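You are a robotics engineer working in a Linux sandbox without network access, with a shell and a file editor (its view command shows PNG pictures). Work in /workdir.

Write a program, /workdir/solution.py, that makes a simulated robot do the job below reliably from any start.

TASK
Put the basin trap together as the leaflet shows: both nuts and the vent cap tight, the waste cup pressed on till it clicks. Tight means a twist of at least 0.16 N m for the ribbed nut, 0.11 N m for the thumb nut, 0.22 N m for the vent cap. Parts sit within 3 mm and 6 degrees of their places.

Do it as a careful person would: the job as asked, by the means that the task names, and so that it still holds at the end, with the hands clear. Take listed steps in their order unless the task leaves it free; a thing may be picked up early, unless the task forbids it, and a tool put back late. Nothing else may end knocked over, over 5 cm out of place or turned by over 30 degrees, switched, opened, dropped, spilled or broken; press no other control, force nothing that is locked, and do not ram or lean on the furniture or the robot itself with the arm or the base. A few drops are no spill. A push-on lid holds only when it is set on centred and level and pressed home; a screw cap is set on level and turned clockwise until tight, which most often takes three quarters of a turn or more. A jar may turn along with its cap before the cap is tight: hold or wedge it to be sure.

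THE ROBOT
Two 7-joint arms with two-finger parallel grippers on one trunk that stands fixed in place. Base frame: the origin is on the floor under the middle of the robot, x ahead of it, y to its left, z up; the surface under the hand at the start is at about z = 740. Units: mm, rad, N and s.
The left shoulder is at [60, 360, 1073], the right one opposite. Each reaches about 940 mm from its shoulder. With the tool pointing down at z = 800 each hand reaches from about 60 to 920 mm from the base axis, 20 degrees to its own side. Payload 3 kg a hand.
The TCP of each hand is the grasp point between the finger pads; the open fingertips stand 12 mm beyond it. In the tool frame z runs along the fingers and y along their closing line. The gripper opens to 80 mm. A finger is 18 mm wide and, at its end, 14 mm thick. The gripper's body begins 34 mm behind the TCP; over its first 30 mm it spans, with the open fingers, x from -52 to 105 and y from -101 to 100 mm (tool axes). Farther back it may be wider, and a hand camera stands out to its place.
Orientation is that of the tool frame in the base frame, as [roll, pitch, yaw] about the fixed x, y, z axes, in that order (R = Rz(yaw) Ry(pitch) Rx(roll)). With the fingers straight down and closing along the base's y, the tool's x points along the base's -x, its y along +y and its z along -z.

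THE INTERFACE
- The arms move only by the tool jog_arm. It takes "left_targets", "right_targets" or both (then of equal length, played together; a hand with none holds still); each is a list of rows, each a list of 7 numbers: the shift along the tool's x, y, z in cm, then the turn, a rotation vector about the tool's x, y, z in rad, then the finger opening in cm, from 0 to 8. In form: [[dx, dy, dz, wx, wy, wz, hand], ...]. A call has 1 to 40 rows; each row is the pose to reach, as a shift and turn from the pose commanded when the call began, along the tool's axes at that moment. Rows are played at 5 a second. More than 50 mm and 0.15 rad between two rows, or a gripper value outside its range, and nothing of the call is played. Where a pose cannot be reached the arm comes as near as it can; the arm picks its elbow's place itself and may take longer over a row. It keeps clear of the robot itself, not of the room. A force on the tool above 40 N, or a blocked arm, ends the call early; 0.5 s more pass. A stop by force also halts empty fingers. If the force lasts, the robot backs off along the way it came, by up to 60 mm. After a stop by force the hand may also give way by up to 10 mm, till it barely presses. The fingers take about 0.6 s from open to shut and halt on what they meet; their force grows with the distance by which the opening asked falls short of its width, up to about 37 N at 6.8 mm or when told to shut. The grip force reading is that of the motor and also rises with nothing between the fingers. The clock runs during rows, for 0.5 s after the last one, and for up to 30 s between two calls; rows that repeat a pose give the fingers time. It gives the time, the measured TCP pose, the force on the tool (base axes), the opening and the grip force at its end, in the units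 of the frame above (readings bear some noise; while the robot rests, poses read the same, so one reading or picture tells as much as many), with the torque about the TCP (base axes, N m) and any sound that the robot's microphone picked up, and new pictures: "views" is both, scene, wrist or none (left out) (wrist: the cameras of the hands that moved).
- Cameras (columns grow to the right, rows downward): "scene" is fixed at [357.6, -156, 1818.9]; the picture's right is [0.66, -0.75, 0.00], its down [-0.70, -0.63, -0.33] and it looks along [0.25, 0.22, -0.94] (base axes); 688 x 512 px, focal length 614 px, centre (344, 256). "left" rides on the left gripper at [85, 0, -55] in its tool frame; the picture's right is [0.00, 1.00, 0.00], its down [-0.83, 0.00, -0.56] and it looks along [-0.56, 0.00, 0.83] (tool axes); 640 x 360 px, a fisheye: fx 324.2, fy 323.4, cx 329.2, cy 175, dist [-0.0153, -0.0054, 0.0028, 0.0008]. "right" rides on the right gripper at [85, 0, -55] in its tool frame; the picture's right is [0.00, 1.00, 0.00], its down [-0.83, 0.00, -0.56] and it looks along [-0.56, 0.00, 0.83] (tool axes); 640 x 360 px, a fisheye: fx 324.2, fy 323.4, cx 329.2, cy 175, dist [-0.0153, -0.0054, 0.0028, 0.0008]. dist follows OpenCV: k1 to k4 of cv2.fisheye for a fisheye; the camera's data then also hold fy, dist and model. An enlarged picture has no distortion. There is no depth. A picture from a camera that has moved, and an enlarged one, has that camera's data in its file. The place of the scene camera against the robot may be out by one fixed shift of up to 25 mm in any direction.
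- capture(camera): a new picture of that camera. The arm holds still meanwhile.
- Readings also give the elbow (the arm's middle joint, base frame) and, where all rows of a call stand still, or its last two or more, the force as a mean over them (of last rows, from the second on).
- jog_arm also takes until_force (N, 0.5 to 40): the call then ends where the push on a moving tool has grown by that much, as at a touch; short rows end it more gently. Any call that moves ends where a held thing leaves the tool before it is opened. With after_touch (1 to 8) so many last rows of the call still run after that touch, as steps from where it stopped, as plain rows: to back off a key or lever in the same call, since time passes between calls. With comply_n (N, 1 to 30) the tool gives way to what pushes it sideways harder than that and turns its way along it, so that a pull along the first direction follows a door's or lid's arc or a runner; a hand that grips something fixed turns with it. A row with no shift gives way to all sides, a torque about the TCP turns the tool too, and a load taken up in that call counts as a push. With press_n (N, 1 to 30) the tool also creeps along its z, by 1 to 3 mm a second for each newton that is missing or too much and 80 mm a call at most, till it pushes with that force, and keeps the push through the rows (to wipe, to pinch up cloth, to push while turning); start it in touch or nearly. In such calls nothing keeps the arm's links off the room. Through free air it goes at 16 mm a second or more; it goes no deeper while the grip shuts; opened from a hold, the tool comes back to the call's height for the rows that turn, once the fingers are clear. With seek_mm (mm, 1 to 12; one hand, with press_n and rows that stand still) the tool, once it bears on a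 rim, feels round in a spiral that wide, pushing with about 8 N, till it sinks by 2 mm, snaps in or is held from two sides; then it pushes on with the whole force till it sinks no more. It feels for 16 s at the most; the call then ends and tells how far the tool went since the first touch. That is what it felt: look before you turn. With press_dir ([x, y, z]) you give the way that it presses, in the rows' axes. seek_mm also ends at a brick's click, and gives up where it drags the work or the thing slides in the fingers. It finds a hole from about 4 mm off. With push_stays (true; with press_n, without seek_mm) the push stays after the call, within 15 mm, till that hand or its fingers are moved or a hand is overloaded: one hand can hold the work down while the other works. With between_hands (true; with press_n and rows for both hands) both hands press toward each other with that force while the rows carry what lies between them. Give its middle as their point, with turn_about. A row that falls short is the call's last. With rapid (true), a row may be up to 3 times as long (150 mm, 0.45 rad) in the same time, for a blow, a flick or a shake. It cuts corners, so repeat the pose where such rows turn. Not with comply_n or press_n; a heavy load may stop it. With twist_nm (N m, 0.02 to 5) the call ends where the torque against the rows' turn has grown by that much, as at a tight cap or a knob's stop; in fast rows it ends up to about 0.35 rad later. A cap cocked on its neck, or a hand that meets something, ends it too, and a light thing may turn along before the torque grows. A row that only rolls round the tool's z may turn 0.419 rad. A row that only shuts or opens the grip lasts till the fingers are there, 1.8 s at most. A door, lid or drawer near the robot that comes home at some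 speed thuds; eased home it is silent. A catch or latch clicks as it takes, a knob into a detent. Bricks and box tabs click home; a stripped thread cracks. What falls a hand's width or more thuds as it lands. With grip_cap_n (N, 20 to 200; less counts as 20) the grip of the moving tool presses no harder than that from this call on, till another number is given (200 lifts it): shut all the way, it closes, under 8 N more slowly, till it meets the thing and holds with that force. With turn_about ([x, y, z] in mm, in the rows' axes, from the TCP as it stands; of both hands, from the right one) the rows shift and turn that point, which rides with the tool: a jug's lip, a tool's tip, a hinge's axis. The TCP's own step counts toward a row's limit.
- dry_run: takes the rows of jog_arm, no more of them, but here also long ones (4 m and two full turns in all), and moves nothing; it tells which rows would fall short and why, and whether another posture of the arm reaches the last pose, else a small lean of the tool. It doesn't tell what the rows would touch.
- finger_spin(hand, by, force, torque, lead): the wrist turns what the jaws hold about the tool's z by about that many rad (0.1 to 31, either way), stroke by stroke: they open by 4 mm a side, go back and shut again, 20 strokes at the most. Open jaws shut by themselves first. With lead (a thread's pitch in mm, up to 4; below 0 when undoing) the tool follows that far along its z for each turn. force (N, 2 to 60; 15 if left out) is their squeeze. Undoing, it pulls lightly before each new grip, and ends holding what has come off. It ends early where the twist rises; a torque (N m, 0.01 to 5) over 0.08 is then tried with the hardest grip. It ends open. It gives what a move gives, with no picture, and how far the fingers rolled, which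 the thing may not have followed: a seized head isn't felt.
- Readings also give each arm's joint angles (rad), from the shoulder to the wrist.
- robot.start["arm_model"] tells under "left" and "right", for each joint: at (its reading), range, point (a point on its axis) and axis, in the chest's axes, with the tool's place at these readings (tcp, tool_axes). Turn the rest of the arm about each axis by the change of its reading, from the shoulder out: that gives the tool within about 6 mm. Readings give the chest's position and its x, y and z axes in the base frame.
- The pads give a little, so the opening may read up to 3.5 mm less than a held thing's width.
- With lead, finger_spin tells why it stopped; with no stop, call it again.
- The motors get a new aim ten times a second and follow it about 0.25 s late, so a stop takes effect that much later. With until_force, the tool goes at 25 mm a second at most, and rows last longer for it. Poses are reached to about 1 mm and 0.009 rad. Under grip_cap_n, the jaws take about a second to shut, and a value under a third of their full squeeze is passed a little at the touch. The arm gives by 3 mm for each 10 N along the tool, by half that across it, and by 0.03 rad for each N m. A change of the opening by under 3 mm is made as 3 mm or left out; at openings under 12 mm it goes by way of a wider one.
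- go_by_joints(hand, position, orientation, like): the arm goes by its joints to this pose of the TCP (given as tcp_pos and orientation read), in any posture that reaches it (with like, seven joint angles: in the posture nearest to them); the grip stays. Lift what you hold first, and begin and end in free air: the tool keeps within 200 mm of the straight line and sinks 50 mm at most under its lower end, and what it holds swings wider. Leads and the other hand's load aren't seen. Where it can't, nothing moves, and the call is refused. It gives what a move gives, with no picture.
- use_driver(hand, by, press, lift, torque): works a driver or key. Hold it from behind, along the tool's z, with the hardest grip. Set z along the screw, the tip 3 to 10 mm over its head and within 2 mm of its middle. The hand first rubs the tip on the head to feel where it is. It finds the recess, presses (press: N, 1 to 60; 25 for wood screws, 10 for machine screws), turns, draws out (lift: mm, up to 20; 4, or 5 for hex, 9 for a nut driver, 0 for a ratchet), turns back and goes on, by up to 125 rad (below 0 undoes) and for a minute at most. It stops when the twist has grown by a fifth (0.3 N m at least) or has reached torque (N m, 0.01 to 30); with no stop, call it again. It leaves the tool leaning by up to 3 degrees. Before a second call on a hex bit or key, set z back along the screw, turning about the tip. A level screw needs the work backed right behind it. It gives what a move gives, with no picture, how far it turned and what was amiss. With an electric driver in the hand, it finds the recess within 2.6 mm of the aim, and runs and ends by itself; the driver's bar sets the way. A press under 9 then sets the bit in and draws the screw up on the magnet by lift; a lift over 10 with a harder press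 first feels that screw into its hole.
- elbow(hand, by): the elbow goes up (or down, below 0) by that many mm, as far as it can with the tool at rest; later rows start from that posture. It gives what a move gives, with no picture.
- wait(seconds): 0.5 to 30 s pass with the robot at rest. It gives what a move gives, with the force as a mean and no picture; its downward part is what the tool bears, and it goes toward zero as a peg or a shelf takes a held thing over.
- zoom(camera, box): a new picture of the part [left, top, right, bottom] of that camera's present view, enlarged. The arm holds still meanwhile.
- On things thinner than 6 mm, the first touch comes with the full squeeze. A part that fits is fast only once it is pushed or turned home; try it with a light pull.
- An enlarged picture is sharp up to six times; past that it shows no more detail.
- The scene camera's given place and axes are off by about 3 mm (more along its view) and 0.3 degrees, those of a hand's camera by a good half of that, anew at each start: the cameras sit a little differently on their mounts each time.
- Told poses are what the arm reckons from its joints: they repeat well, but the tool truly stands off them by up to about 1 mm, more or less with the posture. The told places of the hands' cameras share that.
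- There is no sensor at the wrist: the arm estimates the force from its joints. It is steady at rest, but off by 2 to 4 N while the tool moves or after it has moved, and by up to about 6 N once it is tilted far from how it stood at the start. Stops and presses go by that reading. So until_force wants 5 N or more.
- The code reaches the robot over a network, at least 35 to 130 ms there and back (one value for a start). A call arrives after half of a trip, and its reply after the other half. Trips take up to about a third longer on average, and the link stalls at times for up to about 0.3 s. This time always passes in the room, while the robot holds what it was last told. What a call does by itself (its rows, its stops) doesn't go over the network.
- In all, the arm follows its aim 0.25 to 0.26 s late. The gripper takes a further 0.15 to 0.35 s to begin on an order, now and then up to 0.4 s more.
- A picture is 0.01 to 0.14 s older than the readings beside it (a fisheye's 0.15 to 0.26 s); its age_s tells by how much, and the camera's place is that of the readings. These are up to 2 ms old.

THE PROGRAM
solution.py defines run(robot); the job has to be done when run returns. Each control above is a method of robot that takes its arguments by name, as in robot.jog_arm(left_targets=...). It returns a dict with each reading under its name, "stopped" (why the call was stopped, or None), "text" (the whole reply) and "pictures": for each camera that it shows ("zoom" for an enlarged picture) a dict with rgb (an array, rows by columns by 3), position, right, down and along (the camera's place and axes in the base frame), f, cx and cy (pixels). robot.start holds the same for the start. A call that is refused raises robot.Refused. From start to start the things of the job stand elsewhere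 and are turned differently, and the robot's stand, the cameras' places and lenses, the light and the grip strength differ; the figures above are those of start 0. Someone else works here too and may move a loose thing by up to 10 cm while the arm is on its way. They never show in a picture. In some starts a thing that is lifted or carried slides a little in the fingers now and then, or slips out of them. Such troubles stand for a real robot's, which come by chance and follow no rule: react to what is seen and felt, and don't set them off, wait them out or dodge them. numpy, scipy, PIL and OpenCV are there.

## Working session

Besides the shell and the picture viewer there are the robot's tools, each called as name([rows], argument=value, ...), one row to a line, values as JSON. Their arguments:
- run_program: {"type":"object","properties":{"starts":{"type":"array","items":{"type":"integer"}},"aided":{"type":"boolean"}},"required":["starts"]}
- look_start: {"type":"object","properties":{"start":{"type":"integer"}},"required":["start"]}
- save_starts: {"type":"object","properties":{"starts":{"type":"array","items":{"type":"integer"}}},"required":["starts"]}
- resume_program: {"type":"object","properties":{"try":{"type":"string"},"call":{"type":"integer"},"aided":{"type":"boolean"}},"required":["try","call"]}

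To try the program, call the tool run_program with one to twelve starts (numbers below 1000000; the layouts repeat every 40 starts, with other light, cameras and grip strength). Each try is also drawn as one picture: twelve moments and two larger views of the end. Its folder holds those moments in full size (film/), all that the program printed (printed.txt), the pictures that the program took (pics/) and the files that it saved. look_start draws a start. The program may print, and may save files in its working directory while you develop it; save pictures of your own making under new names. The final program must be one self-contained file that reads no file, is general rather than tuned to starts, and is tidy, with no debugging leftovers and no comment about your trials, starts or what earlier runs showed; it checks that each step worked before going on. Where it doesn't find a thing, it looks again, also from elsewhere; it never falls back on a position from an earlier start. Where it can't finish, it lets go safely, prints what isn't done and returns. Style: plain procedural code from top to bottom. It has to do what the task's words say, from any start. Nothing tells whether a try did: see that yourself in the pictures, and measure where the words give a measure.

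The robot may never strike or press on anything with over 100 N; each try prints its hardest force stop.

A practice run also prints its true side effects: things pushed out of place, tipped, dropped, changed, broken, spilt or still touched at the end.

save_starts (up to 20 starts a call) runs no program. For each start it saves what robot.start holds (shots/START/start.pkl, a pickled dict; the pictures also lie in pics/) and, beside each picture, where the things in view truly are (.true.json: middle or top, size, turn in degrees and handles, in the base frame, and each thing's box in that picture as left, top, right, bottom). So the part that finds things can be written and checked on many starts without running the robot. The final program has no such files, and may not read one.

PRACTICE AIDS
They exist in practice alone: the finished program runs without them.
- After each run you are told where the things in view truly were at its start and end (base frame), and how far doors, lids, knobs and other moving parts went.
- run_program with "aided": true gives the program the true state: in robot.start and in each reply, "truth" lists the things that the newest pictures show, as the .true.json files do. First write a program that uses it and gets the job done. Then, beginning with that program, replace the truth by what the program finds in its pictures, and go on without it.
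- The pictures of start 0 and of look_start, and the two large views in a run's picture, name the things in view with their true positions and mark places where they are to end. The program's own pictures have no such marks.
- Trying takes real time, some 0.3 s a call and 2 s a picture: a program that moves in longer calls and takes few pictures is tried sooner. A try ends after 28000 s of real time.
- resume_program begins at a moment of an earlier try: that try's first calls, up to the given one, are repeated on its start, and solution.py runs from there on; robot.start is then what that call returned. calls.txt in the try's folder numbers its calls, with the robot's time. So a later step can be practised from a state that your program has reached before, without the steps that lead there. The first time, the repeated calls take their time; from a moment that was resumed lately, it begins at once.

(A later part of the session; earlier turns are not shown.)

```bash
cd /workdir; cat src/70*.py src/80*.py; cat dev/log.py dev/mk.sh
```

```text
# ---------------------------------------------------------------- taking and putting down

def wall_span(name):
    """From where to where, as radii, a pair of flat pads holds a ring's wall."""
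    return np.sqrt(BORE[name] ** 2 - 64), RADIUS[name]


def open_for(name):
    """How far the jaws stand open to go round a part or a ring's wall."""
    return np.ptp(wall_span(name)) + 9 if name in RINGS else GRIP[name][1] + 15


def grip_place(name, foot, axes):
    """Where the tool holds a standing part when it has these axes."""
    pointing = axes[:, 2]
    lowest = FINGERTIP * -pointing[2] + 9 * np.hypot(*pointing[:2])
    at = foot + UP * (GRIP[name][0] + lowest) - 4 * pointing * [1, 1, 0]
    return at + axes[:, 1] * np.mean(wall_span(name)) if name in RINGS else at


def grips(hand, name, foot, parts, leans):
    """The choices of gripping a part that stands among these other parts."""
    yaws = easy_yaw(hand, foot) + np.linspace(-2.5, 2.5, 51)
    frames = np.array([tool_axes(yaw, lean) for lean in leans for yaw in yaws])
    ats = np.array([grip_place(name, foot, axes) for axes in frames])
    merits = ease(hand, ats, frames, tool_points(open_for(name) + 4), heights(parts, [name]), foot[2])
    return [(hand, at, axes, merit - 4 * abs(axes[2, 0])) for at, axes, merit in zip(ats, frames, merits)]


def over_neck(hand, name, parts):
    """The choices of holding a part where it is set on."""
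    step = STEPS[name]
    rim = PARTS[step.neck][0]
    own = [other for other in STEPS if STEPS[other].neck == step.neck] + [step.neck]
    at = rim + UP * (step.set_on + GRIP[name][0] + FINGERTIP)
    tool = tool_points(80 if name in RINGS else open_for(name))
    return poses_over(hand, at, tool, heights(parts, own), rim[2])


def straight_grip(name, foot, parts):
    """The easiest grip from straight above by a hand that also gets to the part's neck."""
    options = []
    for hand in ARMS:
        there = max(option[3] for option in over_neck(hand, name, parts))
        options += [(*grip[:3], min(grip[3], there) + 0.3 * max(grip[3], there))
                    for grip in grips(hand, name, foot, parts, [0]) if min(grip[3], there) >= 0]
    return easiest(options)


def forget(name):
    """Notes that a part isn't where it was, and gives the trouble to raise."""
    LAST_SEEN[name] = PARTS.pop(name)[0]
    return Trouble(f'the {TITLE[name]} is not where it was')


def take(robot, name, hand, at, axes):
    """Looks at a part closely, grips it with the tool's axes as given and lifts it."""
    arm, (foot, axis) = ARMS[hand], PARTS[name]
    over = max(HEIGHT[name] - GRIP[name][0] + 20, 25)
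    travel(robot, hand, at + UP * over, axes, 80)
    found, axis, share = measure(robot, hand, name, foot, axis, sideways=9, depth=1.5)
    if share < 0.7:
        raise forget(name)
    foot = np.r_[found[:2], foot[2]]
    PARTS[name] = foot, axis
    at = grip_place(name, foot, axes)
    move(robot, hand, at + UP * (over - 12), axes, open_for(name), rest=3)
    if name in RINGS:
        move(robot, hand, at - UP * 5, axes, step=4, until_force=5)
        touched = arm['at'][2] + GRIP[name][0] - at[2]
        at = at + UP * touched
        clear = abs(touched) < 2.6 and not move(robot, hand, at, axes, rest=2)['stopped']
    else:
        clear = not move(robot, hand, at, axes, step=5, rest=2, until_force=8)['stopped']
    if clear:
        move(robot, hand, at, axes, 0, rest=4, grip_cap_n=20 if name in RINGS else 200)
    if not clear or abs(arm['width'] - GRIP[name][1]) > 2.6:
        move(robot, hand, opening=open_for(name), rest=3)
        move(robot, hand, at + UP * over, axes, step=8)
        raise forget(name)
    arm['holds'] = {'name': name, 'foot': (foot - arm['at']) @ arm['axes'], 'axis': axis @ arm['axes'], 'width': arm['width']}
    del PARTS[name]
    move(robot, hand, at + UP * 25, axes, step=8)


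def check_load(robot, hand):
    """Measures how a part sits in the fingers."""
    arm, holds = ARMS[hand], ARMS[hand]['holds']
    for reach, tilt in ((3, 0.12), (10, 0.5)):
        foot, axis, share = measure(robot, hand, holds['name'], *load_pose(hand), sideways=reach, depth=reach, tilt=tilt)
        if share > 0.65:
            holds.update(foot=(foot - arm['at']) @ arm['axes'], axis=axis @ arm['axes'])
            return
    raise Trouble(f"the {TITLE[holds['name']]} is not to be made out in the fingers")


def let_go(robot, hand, rise):
    """Opens the jaws a little and draws the hand up by so many mm."""
    arm = ARMS[hand]
    holds, arm['holds'] = arm['holds'], None
    at, axes, opening = arm['at'], arm['axes'], arm['width'] + 13
    if holds and holds['name'] in RINGS:
        at = at + axes[:, 1] * (2.5 if holds['name'] == 'gasket' else 0)
        opening = {'washer': 18, 'ring': 17, 'gasket': 16}[holds['name']]
    move(robot, hand, at, axes, opening, rest=5)
    move(robot, hand, at + UP * rise, axes, step=8)


def free_spots(name, near):
    """Places on the bare table with room for a part and the fingers round it, the nearest first."""
    free = (cv2.morphologyEx(BARE.astype(np.uint8), cv2.MORPH_CLOSE, np.ones((5, 5), np.uint8)) > 0) & (heights(PARTS, [name]) <= TABLE)
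    wide = cv2.distanceTransform(np.pad(free, 1).astype(np.uint8), cv2.DIST_L2, 3)[1:-1, 1:-1] * CELL > RADIUS[name] + 40
    spots = GRID[::10, ::10][wide[::10, ::10]]
    rim = PARTS[STEPS[name].neck][0]
    cost = np.linalg.norm(spots - near[:2], axis=1) + 2 * np.linalg.norm(spots - rim[:2] + [150, 0], axis=1)
    return [np.r_[spot, TABLE] for spot in spots[np.argsort(cost)]]


def put_down(robot, hand, spot, axes):
    """Stands the part that a hand holds on a spot of the table."""
    arm, name = ARMS[hand], ARMS[hand]['holds']['name']
    at = spot - axes @ arm['holds']['foot']
    travel(robot, hand, at + UP * 20, axes)
    move(robot, hand, at - UP * 6, axes, step=4, until_force=6)
    let_go(robot, hand, HEIGHT[name] - GRIP[name][0] + 25)
    PARTS[name] = spot, UP


def bring(robot, name, later):
    """Moves a part to a spot where it can be taken from straight above, also once the parts stand as in later.

    Tells whether a way to do so was found."""
    foot = PARTS[name][0]
    leans = [0] if name in RINGS else np.linspace(-0.8, 0.5, 14)
    choices = [easiest(grips(hand, name, foot, PARTS, leans)) for hand in ARMS]
    for hand, at, axes in sorted(filter(None, choices), key=lambda choice: choice[2][2, 2]):
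        lean = -np.arcsin(np.clip(axes[2, 0], -1, 1))
        for spot in free_spots(name, foot)[:25]:
            down = easiest(grips(hand, name, spot, PARTS, [lean]))
            if down and straight_grip(name, spot, later):
                take(robot, name, hand, at, axes)
                put_down(robot, hand, spot, down[2])
                return True
    return False


def fetch(robot, name):
    """Takes a part so that it can be set on; one that stands badly is first moved to a better spot. Gives the hand."""
    if name not in PARTS:
        search(robot, name)
    if not straight_grip(name, PARTS[name][0], PARTS) and not bring(robot, name, PARTS):
        raise Trouble(f'no hand gets at the {TITLE[name]}')
    hand, at, axes = straight_grip(name, PARTS[name][0], PARTS)
    take(robot, name, hand, at, axes)
    return hand


def home_of(name):
    return PARTS[STEPS[name].neck][0] + UP * STEPS[name].home


def at_turn_of(name):
    """How the parts will stand when this one's turn has come."""
    before = list(STEPS)[:list(STEPS).index(name)]
    return {**PARTS, **{other: (home_of(other), UP) for other in before}}


# ---------------------------------------------------------------- putting together

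def set_on(robot, hand, name):
    """Lowers the part that a hand holds onto its neck, as far as it goes without force."""
    arm, step = ARMS[hand], STEPS[name]
    rim, guide = PARTS[step.neck][0], PARTS[step.guide][0]
    axes = easiest(over_neck(hand, name, PARTS))[2]
    aim = np.r_[guide[:2], rim[2] + step.clear]
    travel(robot, hand, aim + UP * 40 - axes @ arm['holds']['foot'], axes)
    for nudge in ((0, 0, 0), (0, 0, 0), (1.2, 0, 0), (-1.2, 0, 0), (0, 1.2, 0), (0, -1.2, 0)):
        check_load(robot, hand)
        if name not in RINGS and angle_between(load_pose(hand)[1], UP) > 0.04:
            axes = swing(load_pose(hand)[1], UP) @ arm['axes']
            move(robot, hand, aim + UP * 40 - axes @ arm['holds']['foot'], axes, rest=3)
        seen, _, share = measure(robot, hand, step.guide, guide, depth=0.3, above=HEIGHT[step.guide] - 25)
        if share > 0.65:
            aim[:2] = seen[:2]
        at = aim + axes @ (nudge - arm['holds']['foot'])
        move(robot, hand, at + UP * 3, axes, step=10, rest=2)
        move(robot, hand, at + UP * (step.set_on - step.clear - 2), axes, step=4, until_force=6)
        if load_pose(hand)[0][2] < rim[2] + step.set_on + 1.8:
            return
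        move(robot, hand, at + UP * 40, axes, step=10, rest=3)
    raise Trouble(f'the {TITLE[name]} does not go on')


def press_down(robot, hand, name, axes, opening, height, force):
    """Presses with both fingertips on a part, whose face is to end at this height."""
    at = np.r_[PARTS[STEPS[name].guide][0][:2], height + FINGERTIP]
    over = np.r_[at[:2], max(at[2] + 25, ARMS[hand]['at'][2])]
    move(robot, hand, over, axes, opening, rest=4)
    move(robot, hand, at - UP * (1 + 0.6 * force), axes, step=3, until_force=force)
    move(robot, hand, over, axes, step=10)


def in_place(robot, hand, name):
    """Tells whether a part sits where it belongs, and if so notes that."""
    home = home_of(name)
    look_over(robot, name, home, [hand])
    foot, axis, share = measure(robot, hand, name, home, depth=5, tilt=0.15, above=HEIGHT[name] - 35)
    good = share > 0.6 and np.linalg.norm(foot - home) < 2.6 and angle_between(axis, UP) < 0.08
    if good:
        top = foot + axis * HEIGHT[name]
        eye = hand_camera(hand)['position']
        top = eye + (top - eye) * (home[2] + HEIGHT[name] - eye[2]) / (top[2] - eye[2])
        PARTS[name] = np.r_[top[:2], home[2]], UP
    return good


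def spin_tight(robot, hand, name, **lead):
    """Turns a part clockwise until the twist has risen to well over what counts as tight."""
    for _ in range(5):
        reply = note(robot.finger_spin(hand=hand, by=20, force=25, torque=TWIST[name], **lead))
        ARMS[hand]['opening'] = ARMS[hand]['width']
        if 'twist' in (reply['stopped'] or ''):
            return
        if reply['stopped']:
            break
    raise Trouble(f'the {TITLE[name]} does not get tight')


def screw_nut(robot, hand):
    """The pipe keeps the palm from following the nut down, so the last turns are made with the fingertips."""
    arm = ARMS[hand]
    arm['holds'] = None
    note(robot.finger_spin(hand=hand, by=3, force=25, torque=TWIST['nut'], lead=3))
    axes = tool_axes(easy_yaw(hand, arm['at']))
    move(robot, hand, axes=axes, opening=open_for('nut'), rest=2)
    move(robot, hand, arm['at'] - UP * 10, axes, step=2, until_force=5)
    spin_tight(robot, hand, 'nut')


def side_holds(hand, other):
    """Ways for a hand to come level at the waste cup while the other one works over it: poses, joints and ease."""
    cup = PARTS['cup'][0] + UP * 17
    frames = np.repeat([tool_axes(yaw, 1.5) for yaw in np.radians(np.arange(-120, 25, 6))], 60, 0)
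    low, high = ARMS[hand]['model']['range'].T
    joints = np.random.default_rng(0).uniform(low + 0.3, high - 0.3, (len(frames), 7))
    over = cup[None] + UP * 55, tool_axes(easy_yaw(other, cup))[None]
    working = arm_points(other, elbow_up(other, *over)[0], np.zeros((0, 3)))[0, ::20] + UP * 30
    field, merit, path = heights(PARTS, [n for n in STEPS if STEPS[n].neck == 'inlet']), np.full(len(frames), 0.7), []
    for back, up in ((0, 0), (70, 0), (70, 90), (70, 180), (70, 260)):
        ats = cup - back * frames[..., 2] + UP * up
        joints, leeway = solve_joints(hand, ats, frames, joints)
        kept = room(arm_points(hand, joints, tool_points(60)), field, TABLE)
        merit = np.minimum(merit, np.minimum(leeway, 0.1 + kept / 20 - (kept < 3)))
        if not path:
            links = chain(hand, joints)[0]
            links = links[:, 3:4] + np.linspace(0, 1, 5)[:, None] * (links[:, 4:5] - links[:, 3:4])
            merit = np.minimum(merit, np.linalg.norm(links[:, :, None] - working, axis=3).min((1, 2)) / 150 - 0.8)
            merit = np.minimum(merit, np.where(links[:, 0, 1] * ARMS[hand]['shoulder'][1] > 0, np.abs(links[:, 0, 1]), 0) / 300 - 0.4)
        path.append(ats)
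        good = merit > 0.1
        frames, joints, merit, path = frames[good], joints[good], merit[good], [ats[good] for ats in path]
        if not good.any():
            return []
    near = np.linalg.norm(joints - ARMS[hand]['joints'], axis=1)
    return [([ats[k] for ats in path], frames[k], joints[k], merit[k]) for k in np.argsort(0.03 * near - merit)[:4]]


def go_by_joints(robot, hand, at, axes, joints):
    angles = Rotation.from_matrix(axes).as_euler('xyz')
    note(robot.go_by_joints(hand=hand, position=at.tolist(), orientation=angles.tolist(), like=joints.tolist()))


def hold_cup(robot, hand, path, axes, joints):
    """Takes the waste cup from the side, so that it can't turn."""
    arm = ARMS[hand]
    go_by_joints(robot, hand, path[-1], axes, joints)
    arm['steadies'] = path, axes
    stopped = move(robot, hand, path[1], axes, 62, step=20, rest=2)['stopped']
    stopped = stopped or move(robot, hand, path[0], axes, step=5, rest=2, until_force=8)['stopped']
    if stopped or np.linalg.norm(arm['at'] - path[0]) > 3:
        raise Trouble(f'the {hand} hand does not get at the waste cup')
    move(robot, hand, path[0], axes, 0, rest=5, grip_cap_n=200)
    if abs(arm['width'] - 40) > 3:
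        raise Trouble(f'the {hand} hand has no hold on the waste cup')


def leave_cup(robot, hand):
    arm = ARMS[hand]
    path, axes = arm.pop('steadies')
    move(robot, hand, opening=62, rest=5)
    move(robot, hand, np.r_[path[1][:2], arm['at'][2]], axes, step=10)
    move(robot, hand, path[-1], axes, step=20)
    at, axes = resting_pose(hand)
    at = at + UP * 60
    go_by_joints(robot, hand, at, axes, elbow_up(hand, at[None], axes[None])[0][0])


def screw_thumb_nut(robot):
    """The cup and its pipe turn freely, so one hand holds the cup while the other turns the nut."""
    for hand, holder in (('right', 'left'), ('left', 'right')):
        holds = easiest(over_neck(hand, 'thumb', PARTS)) and side_holds(holder, hand)
        if holds:
            break
    else:
        raise Trouble('the waste cup can not be held')
    for each in ARMS:
        park(robot, each)
    try:
        hold_cup(robot, holder, *holds[0][:3])
        foot = np.r_[PARTS['cup'][0][:2], PARTS['inlet'][0][2] + STEPS['thumb'].set_on]
        axes = tool_axes(easy_yaw(hand, foot))
        travel(robot, hand, foot + UP * 60, axes, 80)
        foot, _, share = measure(robot, hand, 'thumb', foot, sideways=4, depth=4)
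        if share < 0.6:
            raise Trouble('the thumb nut is not on its stud')
        at = grip_place('thumb', foot, axes)
        move(robot, hand, at + UP * 20, axes, open_for('thumb'), rest=3)
        move(robot, hand, at, axes, step=4, rest=2, until_force=8)
        spin_tight(robot, hand, 'thumb', lead=1)
    finally:
        move(robot, hand, opening=max(ARMS[hand]['width'], 40), rest=4)
        park(robot, hand)
        if 'steadies' in ARMS[holder]:
            leave_cup(robot, holder)
    return hand


def mount(robot, name):
    """Does one step of the leaflet and checks it."""
    hand = fetch(robot, name)
    arm, home = ARMS[hand], home_of(name)
    set_on(robot, hand, name)
    HEARD.clear()
    if name == 'nut':
        screw_nut(robot, hand)
    if name == 'cap':
        arm['holds'] = None
        spin_tight(robot, hand, name, lead=3)
    let_go(robot, hand, 35)
    PARTS[name] = home, UP
    if name == 'thumb':
        hand = screw_thumb_nut(robot)
    if name == 'cup':
        for _ in range(3):
            if not HEARD:
                press_down(robot, hand, name, arm['axes'], 43.5, home[2] + 39.2, 38)
        if not HEARD:
            raise Trouble('the waste cup does not click')
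    if not in_place(robot, hand, name):
        if name in RINGS:
            for yaw in (0, 1.57):
                press_down(robot, hand, name, tool_axes(easy_yaw(hand, home) + yaw), 2 * BORE[name] + 2, home[2] + HEIGHT[name], 6)
        if not in_place(robot, hand, name):
            raise forget(name)
    MOUNTED.append(name)


def clear_away(robot):
    """Stands whatever a hand still holds on the table."""
    for hand, arm in ARMS.items():
        if arm['holds']:
            name = arm['holds']['name']
            for spot in free_spots(name, arm['at'])[:40]:
                down = easiest(grips(hand, name, spot, PARTS, [0]))
                if down:
                    put_down(robot, hand, spot, down[2])
                    break


def run(robot):
    read_start(robot)
    try:
        survey(robot)
        for hand in ARMS:
            calibrate(robot, hand)
        measure_necks(robot)
        for name in STEPS:
            if name in PARTS and not straight_grip(name, PARTS[name][0], at_turn_of(name)):
                try:
                    bring(robot, name, at_turn_of(name))
                except Trouble as trouble:
                    print(f'Trying again later: {trouble}.')
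                    clear_away(robot)
        for name in STEPS:
            for attempt in range(5):
                try:
                    mount(robot, name)
                    break
                except Trouble as trouble:
                    print(f'Trying again: {trouble}.')
                    clear_away(robot)
            else:
                raise Trouble(f'the {TITLE[name]} could not be mounted')
    except (Trouble, robot.Refused) as trouble:
        print(f'Giving up: {trouble}. Not mounted:', ', '.join(TITLE[name] for name in STEPS if name not in MOUNTED))
    for hand in ARMS:
        park(robot, hand)


# ---- development only
import pickle as _pk, time as _tm, sys as _sys, traceback as _tb
np.set_printoptions(suppress=True,linewidth=250,precision=2)
_N={'inlet pipe':'pipe','blue washer':'washer','red ring':'ring','valve seat':'seat','valve float':'float','black gasket':'gasket','strainer':'strainer','drain cover':'cover','ribbed nut':'nut','vent cap':'cap','waste cup':'cup','thumb nut':'thumb'}
_T={}; _c=[0,0,0.0]; _f=open('log.txt','w')
def _log(*a): print('[%d t%.0f]'%(_c[0],_c[2]),*a,file=_f); _f.flush()
def _who():
    fr=_sys._getframe(2); n=[]
    while fr and len(n)<2:
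        x=fr.f_code.co_name
        if x not in('follow','move','pass_over','close_up','measure','call','<lambda>','fit_part','wrapped'): n.append(x)
        fr=fr.f_back
    return '<'.join(n)
class _Spy:
    def __init__(s,r): s.r=r; s.start=r.start; s.Refused=r.Refused
    def __getattr__(s,name):
        fn=getattr(s.r,name)
        def call(**k):
            try: r=fn(**k)
            except s.r.Refused as e: _log(name,'REFUSED',e); raise
            _c[0]+=1; _c[2]=r.get('time_s',_c[2])
            for t in r.get('truth',[]) or []:
                if t['name'] in _N: _T[_N[t['name']]]=(_c[0],t)
            if name in('zoom','capture'): return r
            h=k.get('hand') or ('left' if 'left_targets' in k else 'right')
            extra=[l[:160] for l in r['text'].split('\n') if not l.startswith(('left_','right_','chest','time_s','left joints','right joints','truth'))]
            extra=['TOUCH' if 'changed by as much' in e else e for e in extra]
            opts={a:b for a,b in k.items() if a in('until_force','by','lead','torque','press_n')}
            if extra or opts or name!='jog_arm' or 'travel' not in _who():
                _log(_who(),name if name!='jog_arm' else '',h[0],np.array(r[h+'_tcp_pos']),'w',r[h+'_width'],'F',np.array(r[h+'_ft_force']),opts or '',extra or '')
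            return r
        return call
def overlay(pic,name,foot,axis,above=-12,stack=(),text=''):
    im=pic['rgb'].copy(); Fm=swing(UP,axis)
    if 'hidden' in pic: im[pic['hidden']>0]=im[pic['hidden']>0]//2+np.uint8([60,0,0])
    P,T,W=visible_edges(name,(pic['position']-foot)@Fm,above,stack)
    for (u,v),w in zip(project(pic,foot+P@Fm.T),W):
        if abs(u)<5000 and abs(v)<5000: cv2.circle(im,(int(round(u)),int(round(v))),2,(255,0,255) if w==1 else (0,255,255),-1)
    cv2.putText(im,text,(5,30),0,1,(255,255,0),2)
    return im
_fit=fit_part
def fit_part(picture,name,foot,axis=UP,sideways=6.0,**k):
    f,a,q=_fit(picture,name,foot,axis,sideways,**k); _c[1]+=1; who=_who().split('<')[0]
    cv2.imwrite('fit_%03d_%s.jpg'%(_c[1],name),overlay(picture,name,f,a,k.get('above',-12),k.get('stack',()),'%d %s %s %.2f'%(_c[1],name,who,q))[...,::-1],[1,80])
    p=dict(picture); p['rgb']=cv2.imencode('.jpg',p['rgb'],[1,97,cv2.IMWRITE_JPEG_SAMPLING_FACTOR,cv2.IMWRITE_JPEG_SAMPLING_FACTOR_444])[1]; p['hidden']=cv2.imencode('.png',p['hidden'])[1]
    _pk.dump(dict(pic=p,name=name,foot=foot,axis=axis,sideways=sideways,k=k,out=(f,a,q),who=who),open('fit_%03d_%s.pkl'%(_c[1],name),'wb'))
    h=min(ARMS,key=lambda h:np.linalg.norm(ARMS[h]['at']-picture['position'])); R=ARMS[h]['axes']
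    tr=_T.get(name); tr=' true %s tilt %s'%(tr[1]['centre'],tr[1]['tilt']) if tr and tr[0]==_c[0] else ''
    _log('  FIT',_c[1],who,name,f,'d(tool)',np.round((f-foot)@R,1),'tilt',np.round(np.degrees(a@R)[:2],1),'%.2f'%q,tr)
    return f,a,q
_as_view=as_view; _v=[0]
def as_view(picture,at,axes,width):
    _v[0]+=1; p=dict(picture,rgb=cv2.imencode('.png',picture['rgb'])[1]); _pk.dump((p,at,axes,width),open('view_%03d.pkl'%_v[0],'wb'))
    cv2.imwrite('view_%03d.jpg'%_v[0],picture['rgb'][...,::-1]); return _as_view(picture,at,axes,width)
def _state(): return _pk.dumps(dict(ARMS=ARMS,FIXTURES=FIXTURES,PARTS=PARTS,LAST_SEEN=LAST_SEEN,MOUNTED=MOUNTED,BARE=np.packbits(BARE)))
def _wrap(name,after=None):
    fn=globals()[name]
    def wrapped(*a,**k):
        tag=' '.join(x for x in a if isinstance(x,str)); _log('==',name,tag)
        if name in('mount','screw_thumb_nut'): open('state_%d.pkl'%_c[0],'wb').write(_state())
        try: r=fn(*a,**k)
        except Trouble as t: _log('!! TROUBLE in',name,t); raise
        if after: _log('  ->',after(r,*a))
        return r
    globals()[name]=wrapped
_wrap('mount'); _wrap('bring',lambda r,*a:r); _wrap('search'); _wrap('screw_thumb_nut')
_wrap('calibrate',lambda r,robot,h:ARMS[h]['lens_shift'])
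_wrap('survey',lambda r,*a:{n:(p[0][:2].round().tolist(),round(float(p[1]),2)) for n,p in FIXTURES.items()})
_wrap('find_parts',lambda r,*a:' '.join('%s%s%.2f%s'%(n,v[0].round().astype(int).tolist(),v[2],'' if v[1][2]>.99 else ' axis %s'%v[1]) for n,v in r.items()))
_run=run
def run(robot):
    t=_tm.time()
    try: _run(_Spy(robot))
    except Exception: _log(_tb.format_exc()); raise
    _log('END mounted',len(MOUNTED),'real %.0f s cpu %.0f s'%(_tm.time()-t,_tm.process_time()))
#!/bin/bash
# dev build: src + logging (+ extra file given as argument); 'final' = src only
cd /workdir
if [ "$1" = final ]; then cat src/*.py > solution.py; else cat src/*.py $1 dev/log.py > solution.py; fi
python3 -m py_compile solution.py && python3 -m pyflakes solution.py 2>/dev/null
```

```bash
cd /workdir; ls runs/023_start17 | head -100 | tr '\n' ' '; cut -c1-230 runs/023_start17/log.txt | grep -E "FIT|==|!!|->" 
```

```text
calls.txt film film.png fit_001_inlet.jpg fit_001_inlet.pkl fit_002_inlet.jpg fit_002_inlet.pkl fit_003_inlet.jpg fit_003_inlet.pkl fit_004_vent.jpg fit_004_vent.pkl fit_005_vent.jpg fit_005_vent.pkl fit_006_vent.jpg fit_006_vent.pkl fit_007_inlet.jpg fit_007_inlet.pkl fit_008_vent.jpg fit_008_vent.pkl fit_009_pipe.jpg fit_009_pipe.pkl fit_010_pipe.jpg fit_010_pipe.pkl fit_011_inlet.jpg fit_011_inlet.pkl fit_012_pipe.jpg fit_012_pipe.pkl fit_013_washer.jpg fit_013_washer.pkl fit_014_washer.jpg fit_014_washer.pkl fit_015_pipe.jpg fit_015_pipe.pkl fit_016_washer.jpg fit_016_washer.pkl fit_017_nut.jpg fit_017_nut.pkl fit_018_nut.jpg fit_018_nut.pkl fit_019_pipe.jpg fit_019_pipe.pkl fit_020_nut.jpg fit_020_nut.pkl fit_021_ring.jpg fit_021_ring.pkl fit_022_ring.jpg fit_022_ring.pkl fit_023_vent.jpg fit_023_vent.pkl fit_024_ring.jpg fit_024_ring.pkl fit_025_seat.jpg fit_025_seat.pkl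 fit_026_seat.jpg fit_026_seat.pkl fit_027_vent.jpg fit_027_vent.pkl fit_028_seat.jpg fit_028_seat.pkl fit_029_float.jpg fit_029_float.pkl fit_030_float.jpg fit_030_float.pkl fit_031_seat.jpg fit_031_seat.pkl fit_032_float.jpg fit_032_float.pkl fit_033_cap.jpg fit_033_cap.pkl fit_034_cap.jpg fit_034_cap.pkl fit_035_seat.jpg fit_035_seat.pkl fit_036_cap.jpg fit_036_cap.pkl fit_037_cap.jpg fit_037_cap.pkl log.txt pics printed.txt solution.py state_107.pkl state_132.pkl state_153.pkl state_176.pkl state_199.pkl state_226.pkl state_264.pkl state_301.pkl state_338.pkl state_67.pkl state_87.pkl view_001.jpg view_001.pkl view_002.jpg view_002.pkl view_003.jpg view_003.pkl view_004.jpg view_004.pkl [0 t0] == survey 
[32 t51] == find_parts 
[32 t51]   -> pipe[411, 467, 740]0.61 washer[750, 164, 757]0.56 nut[453, 259, 740]0.59 ring[743, 402, 757]0.58 seat[663, -302, 740]0.63 float[415, 74, 740]0.68 cap[419, -398, 740]0.74 cup[597, 223, 740]0.68 gasket[747, 243, 757]0.
[32 t51]   -> {'trap': ([588.0, -28.0], 0.0), 'board': ([741.0, 281.0], 0.03), 'leaflet': ([840.0, -142.0], 0.21)}
[32 t51] == calibrate left
[37 t65]   FIT 1 calibrate inlet [591.59  13.04 861.35] d(tool) [-2.1 -4.9  3.7] tilt [ 0.2 -0.4] 0.90 
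[40 t70]   FIT 2 calibrate inlet [589.25  12.09 861.51] d(tool) [-5.1  0.2  3.5] tilt [0. 0.] 0.91 
[43 t75]   FIT 3 calibrate inlet [588.59  14.17 861.74] d(tool) [0.4 2.9 3.3] tilt [ 0.  -0.1] 0.95 
[43 t75]   -> [ 1.3   0.91 -3.47]
[43 t75] == calibrate right
[51 t90]   FIT 4 calibrate vent [593.35 -73.84 889.72] d(tool) [ 5.4  0.  -4.7] tilt [-0.3  0.1] 0.99 
[54 t95]   FIT 5 calibrate vent [590.28 -78.04 889.95] d(tool) [ 4.2 -3.6 -4.9] tilt [ 0.3 -0.1] 0.98 
[57 t100]   FIT 6 calibrate vent [586.49 -74.6  889.76] d(tool) [ 0.7 -2.1 -4.8] tilt [0.1 0.2] 0.97 
[57 t100]   -> [-3.2   1.32  4.81]
[63 t114]   FIT 7 measure_necks inlet [589.94  13.32 865.24] d(tool) [-4.   1.1 -0.2] tilt [ 0. -0.] 0.89 
[67 t118]   FIT 8 measure_necks vent [590.06 -76.94 885.94] d(tool) [-4.1  1.7 -0.9] tilt [-0.1  0.2] 0.97 
[67 t118] == mount pipe
[70 t126]   FIT 9 take pipe [410.8  465.44 739.38] d(tool) [-0.6 -1.5  0.6] tilt [0.  0.3] 0.99  true [410.0, 467.0, 782.0] tilt 0
[78 t140]   FIT 10 check_load pipe [588.95  12.67 904.89] d(tool) [-0.4 -0.1  0. ] tilt [ 0.1 -0.2] 0.84  true [589.0, 15.0, 948.0] tilt 0
[79 t140]   FIT 11 set_on inlet [590.13  13.33 866.  ] d(tool) [-0.   0.2 -1. ] tilt [0. 0.] 0.85 
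[87 t153]   FIT 12 in_place pipe [589.21  12.94 834.9 ] d(tool) [-0.2 -0.8 -0.4] tilt [ 0.1 -0. ] 0.90  true [589.0, 15.0, 877.0] tilt 0
[87 t153] == mount washer
[90 t158]   FIT 13 take washer [750.43 162.29 756.93] d(tool) [-1.7 -0.4  0.1] tilt [-0.1  0.1] 0.99  true [750.0, 165.0, 761.0] tilt 0
[99 t171]   FIT 14 check_load washer [590.07   9.81 959.81] d(tool) [-2.6  0.7 -0.1] tilt [-0.   0.4] 1.00  true [590.0, 12.0, 964.0] tilt 1
[100 t171]   FIT 15 set_on pipe [589.27  13.01 834.85] d(tool) [ 0.3  0.1 -0.4] tilt [ 0.  -0.3] 0.95  true [589.0, 15.0, 877.0] tilt 0
[107 t182]   FIT 16 in_place washer [589.72  13.01 864.53] d(tool) [-0.3 -0.3  0.5] tilt [0.  0.1] 0.96  true [590.0, 15.0, 869.0] tilt 0
[107 t182] == mount nut
[111 t188]   FIT 17 take nut [452.89 256.15 740.05] d(tool) [-2.4 -1.5 -0. ] tilt [-0.1  0. ] 0.85  true [453.0, 258.0, 753.0] tilt 0
[119 t200]   FIT 18 check_load nut [589.31  12.56 959.85] d(tool) [-0.9  0.4  0.5] tilt [0.7 0.6] 0.83  true [589.0, 15.0, 973.0] tilt 1
[120 t200]   FIT 19 set_on pipe [589.28  13.24 834.8 ] d(tool) [ 0.5  0.2 -0.3] tilt [-0.3 -0.2] 0.92  true [589.0, 15.0, 877.0] tilt 0
[132 t308]   FIT 20 in_place nut [590.1   13.05 851.4 ] d(tool) [-0.3  0.1  0.1] tilt [ 0.6 -0.2] 0.83  true [590.0, 15.0, 864.0] tilt 0
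[132 t308] == mount ring
[136 t316]   FIT 21 take ring [742.27 402.57 757.04] d(tool) [ 0.9 -0.  -0. ] tilt [-0.1 -0.2] 0.97  true [742.0, 404.0, 759.0] tilt 0
[145 t331]   FIT 22 check_load ring [590.27 -79.01 925.51] d(tool) [-1.7  0.3 -0.1] tilt [-0.3  0.8] 0.99  true [590.0, -77.0, 928.0] tilt 1
[146 t331]   FIT 23 set_on vent [589.93 -76.86 885.84] d(tool) [ 0.1 -0.1 -0.8] tilt [0. 0.] 0.91 
[153 t341]   FIT 24 in_place ring [590.74 -76.95 867.9 ] d(tool) [-0.1  0.7 -0.9] tilt [0.  0.2] 0.88  true [591.0, -75.0, 870.0] tilt 0
[153 t341] == mount seat
[159 t357]   FIT 25 take seat [ 661.22 -302.29  739.11] d(tool) [1.4 1.2 0.9] tilt [0.1 0. ] 0.97  true [662.0, -302.0, 752.0] tilt 0
[167 t369]   FIT 26 check_load seat [590.38 -76.96 923.29] d(tool) [-0.6 -0.2  1.5] tilt [0.4 0.1] 0.92  true [591.0, -77.0, 936.0] tilt 0
[168 t369]   FIT 27 set_on vent [589.82 -74.43 884.59] d(tool) [-2.3  1.   0.4] tilt [-0.1 -0.1] 0.94 
[176 t380]   FIT 28 in_place seat [589.93 -74.51 871.3 ] d(tool) [-2.3  0.8 -0.6] tilt [-0.2 -0.3] 0.89  true [590.0, -74.0, 883.0] tilt 0
[176 t380] == mount float
[182 t393]   FIT 29 take float [415.11  71.24 740.55] d(tool) [-2.8 -0.2 -0.5] tilt [-0.5 -0.1] 0.99  true [415.0, 73.0, 756.0] tilt 0
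[190 t405]   FIT 30 check_load float [591.32 -74.42 933.89] d(tool) [-0.4  0.3  0. ] tilt [-0.5  0.4] 1.00  true [591.0, -73.0, 950.0] tilt 1
[191 t405]   FIT 31 set_on seat [590.14 -75.45 873.21] d(tool) [-1.4 -0.1 -2.5] tilt [ 0.3 -0.1] 0.85  true [590.0, -74.0, 883.0] tilt 0
[199 t417]   FIT 32 in_place float [589.77 -75.13 875.8 ] d(tool) [ 1.8 -0.1 -1.8] tilt [-0.7 -0.1] 0.97  true [590.0, -74.0, 891.0] tilt 0
[199 t417] == mount cap
[205 t431]   FIT 33 take cap [ 419.48 -396.61  738.5 ] d(tool) [-1.2  0.8  1.5] tilt [-0.1 -0.2] 0.99  true [419.0, -397.0, 761.0] tilt 0
[213 t444]   FIT 34 check_load cap [590.09 -73.59 946.81] d(tool) [ 0.1 -0.   1.5] tilt [0.4 0.2] 0.99  true [590.0, -74.0, 969.0] tilt 0
[214 t444]   FIT 35 set_on seat [589.89 -74.57 871.88] d(tool) [ 0.6  0.1 -1.2] tilt [0.2 0.1] 0.90  true [590.0, -74.0, 883.0] tilt 0
[223 t550]   FIT 36 in_place cap [590.19 -73.95 871.29] d(tool) [-2.9  0.7  1.7] tilt [ 0.1 -0.2] 0.99  true [590.0, -75.0, 894.0] tilt 0
[226 t552]   FIT 37 in_place cap [590.09 -74.32 871.43] d(tool) [-2.5  0.7  1.6] tilt [ 0.1 -0.3] 0.99  true [590.0, -75.0, 894.0] tilt 0
[226 t552] !! TROUBLE in mount the vent cap is not where it was
[226 t552] == mount cap
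[226 t552] == search cap
[236 t565] == find_parts 
[236 t565]   -> cup[596, 225, 740]0.86 gasket[749, 242, 757]0.51 strainer[746, 329, 757]0.83 thumb[625, -225, 740]0.94 cover[495, -285, 740]0.96
[264 t611] == find_parts 
[264 t611]   -> cup[597, 223, 740]0.90 gasket[749, 242, 757]0.61 strainer[746, 328, 757]0.89 thumb[625, -225, 740]0.96 cover[495, -286, 740]0.94
[264 t611] !! TROUBLE in search the vent cap is not to be seen
[264 t611] !! TROUBLE in mount the vent cap is not to be seen
[264 t611] == mount cap
[264 t611] == search cap
[273 t623] == find_parts 
[273 t623]   -> cup[597, 225, 740]0.86 gasket[749, 242, 757]0.53 strainer[746, 329, 757]0.83 thumb[625, -225, 740]0.93 cover[495, -286, 740]0.96
[301 t670] == find_parts 
[301 t670]   -> cup[597, 223, 740]0.90 gasket[749, 242, 757]0.61 strainer[746, 328, 757]0.88 thumb[625, -225, 740]0.94 cover[495, -286, 740]0.94
[301 t670] !! TROUBLE in search the vent cap is not to be seen
[301 t670] !! TROUBLE in mount the vent cap is not to be seen
[301 t670] == mount cap
[301 t670] == search cap
[310 t681] == find_parts 
[310 t681]   -> cup[596, 225, 740]0.86 gasket[749, 242, 757]0.50 strainer[746, 329, 757]0.83 thumb[625, -225, 740]0.95 cover[495, -285, 740]0.96
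[338 t728] == find_parts 
[338 t728]   -> cup[597, 223, 740]0.90 gasket[749, 242, 757]0.60 strainer[746, 327, 757]0.89 thumb[625, -225, 740]0.94 cover[497, -286, 740]0.93
[338 t728] !! TROUBLE in search the vent cap is not to be seen
[338 t728] !! TROUBLE in mount the vent cap is not to be seen
[338 t728] == mount cap
[338 t728] == search cap
[347 t739] == find_parts 
[347 t739]   -> cup[596, 225, 740]0.87 gasket[749, 242, 757]0.52 strainer[746, 329, 757]0.85 thumb[625, -225, 740]0.94 cover[495, -285, 740]0.96
[375 t786] == find_parts 
[375 t786]   -> cup[597, 223, 740]0.90 gasket[749, 242, 757]0.59 strainer[746, 327, 757]0.89 thumb[625, -225, 740]0.95 cover[495, -286, 740]0.94
[375 t786] !! TROUBLE in search the vent cap is not to be seen
[375 t786] !! TROUBLE in mount the vent cap is not to be seen
```

```bash
cd /workdir; cat dev/util.py; cat runs/023_start17/printed.txt | head -30; cat shots/17/pics/*scene.true.json | head -c 3500
```

```text
import json, numpy as np, glob, os
from PIL import Image
def load(path):
    path=path.replace('.png','').replace('.json','')
    d=json.load(open(path+'.json'))
    d={k:(np.array(v) if isinstance(v,list) else v) for k,v in d.items()}
    d['rgb']=np.array(Image.open(path+'.png').convert('RGB'))
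    return d
def montage(ims,out,cols,size=None):
    import cv2
    if size: ims=[cv2.resize(i,(size,int(i.shape[0]*size/i.shape[1])),interpolation=cv2.INTER_AREA) for i in ims]
    h=max(i.shape[0] for i in ims); w=max(i.shape[1] for i in ims)
    S=np.zeros((h*((len(ims)+cols-1)//cols),w*min(cols,len(ims)),3),np.uint8)
    for k,i in enumerate(ims): S[(k//cols)*h:(k//cols)*h+i.shape[0],(k%cols)*w:(k%cols)*w+i.shape[1]]=i if i.ndim==3 else i[...,None]
    Image.fromarray(S).save(out)
def lib(upto='99'):
    ns={}
    for f in sorted(glob.glob('/workdir/src/*.py')):
        if os.path.basename(f)[:2]<=upto: exec(compile(open(f).read(),f,'exec'),ns)
    return ns
def sdata(i):
    import pickle, cv2
    d=pickle.load(open('/workdir/data/survey_%d.pkl'%i,'rb'))
    for p in d['pics']: p['rgb']=cv2.imdecode(p['rgb'],1)
    return d
NAMES={'inlet pipe':'pipe','blue washer':'washer','red ring':'ring','valve seat':'seat','valve float':'float','black gasket':'gasket','strainer':'strainer','drain cover':'cover','ribbed nut':'nut','vent cap':'cap','waste cup':'cup','thumb nut':'thumb','ribbed board':'board','leaflet':'leaflet'}
Trying again: the vent cap is not where it was.
Trying again: the vent cap is not to be seen.
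Trying again: the vent cap is not to be seen.
Trying again: the vent cap is not to be seen.
Trying again: the vent cap is not to be seen.
Giving up: the vent cap could not be mounted. Not mounted: vent cap, waste cup, black gasket, strainer, thumb nut, drain cover
{"time_s": 0.0, "things": [{"name": "inlet pipe", "centre": [410.0, 467.0, 782.0], "size": [32.0, 32.0, 85.0], "yaw": 15.0, "tilt": 0, "foot_top_z": [740.0, 825.0], "box": [239, 348, 257, 390]}, {"name": "blue washer", "centre": [750.0, 165.0, 761.0], "size": [41.0, 41.0, 8.0], "yaw": -88.0, "tilt": 0, "foot_top_z": [757.0, 765.0], "box": [252, 275, 268, 284]}, {"name": "red ring", "centre": [742.0, 404.0, 759.0], "size": [47.0, 47.0, 5.0], "yaw": -88.0, "tilt": 0, "foot_top_z": [757.0, 762.0], "box": [176, 307, 196, 318]}, {"name": "valve seat", "centre": [662.0, -302.0, 752.0], "size": [32.0, 32.0, 23.0], "yaw": -114.0, "tilt": 0, "foot_top_z": [740.0, 763.0], "box": [393, 236, 403, 247]}, {"name": "valve float", "centre": [415.0, 73.0, 756.0], "size": [16.0, 16.0, 33.0], "yaw": -162.0, "tilt": 0, "foot_top_z": [740.0, 773.0]}, {"name": "black gasket", "centre": [747.0, 242.0, 760.0], "size": [57.0, 57.0, 6.0], "yaw": -88.0, "tilt": 0, "foot_top_z": [757.0, 763.0], "box": [226, 284, 248, 296]}, {"name": "strainer", "centre": [744.0, 327.0, 762.0], "size": [57.0, 57.0, 11.0], "yaw": -88.0, "tilt": 0, "foot_top_z": [757.0, 768.0], "box": [200, 296, 223, 308]}, {"name": "drain cover", "centre": [495.0, -287.0, 751.0], "size": [54.0, 54.0, 21.0], "yaw": -97.0, "tilt": 0, "foot_top_z": [740.0, 761.0]}, {"name": "ribbed nut", "centre": [453.0, 258.0, 753.0], "size": [52.0, 52.0, 25.0], "yaw": 11.0, "tilt": 0, "foot_top_z": [740.0, 765.0], "box": [297, 326, 320, 347]}, {"name": "vent cap", "centre": [419.0, -397.0,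 761.0], "size": [46.0, 46.0, 41.0], "yaw": 156.0, "tilt": 0, "foot_top_z": [740.0, 781.0], "box": [474, 244, 491, 263]}, {"name": "waste cup", "centre": [596.0, 223.0, 774.0], "size": [57.0, 57.0, 68.0], "yaw": 79.0, "tilt": 0, "foot_top_z": [740.0, 808.0], "box": [268, 290, 291, 318]}, {"name": "thumb nut", "centre": [625.0, -226.0, 746.0], "size": [25.0, 25.0, 12.0], "yaw": 91.0, "tilt": 0, "foot_top_z": [740.0, 752.0], "box": [386, 251, 395, 258]}, {"name": "ribbed board", "centre": [746.0, 282.0, 748.0], "size": [290.0, 60.0, 17.0], "yaw": -88.0, "tilt": 0, "foot_top_z": [740.0, 757.0], "box": [172, 277, 275, 327]}]}
```

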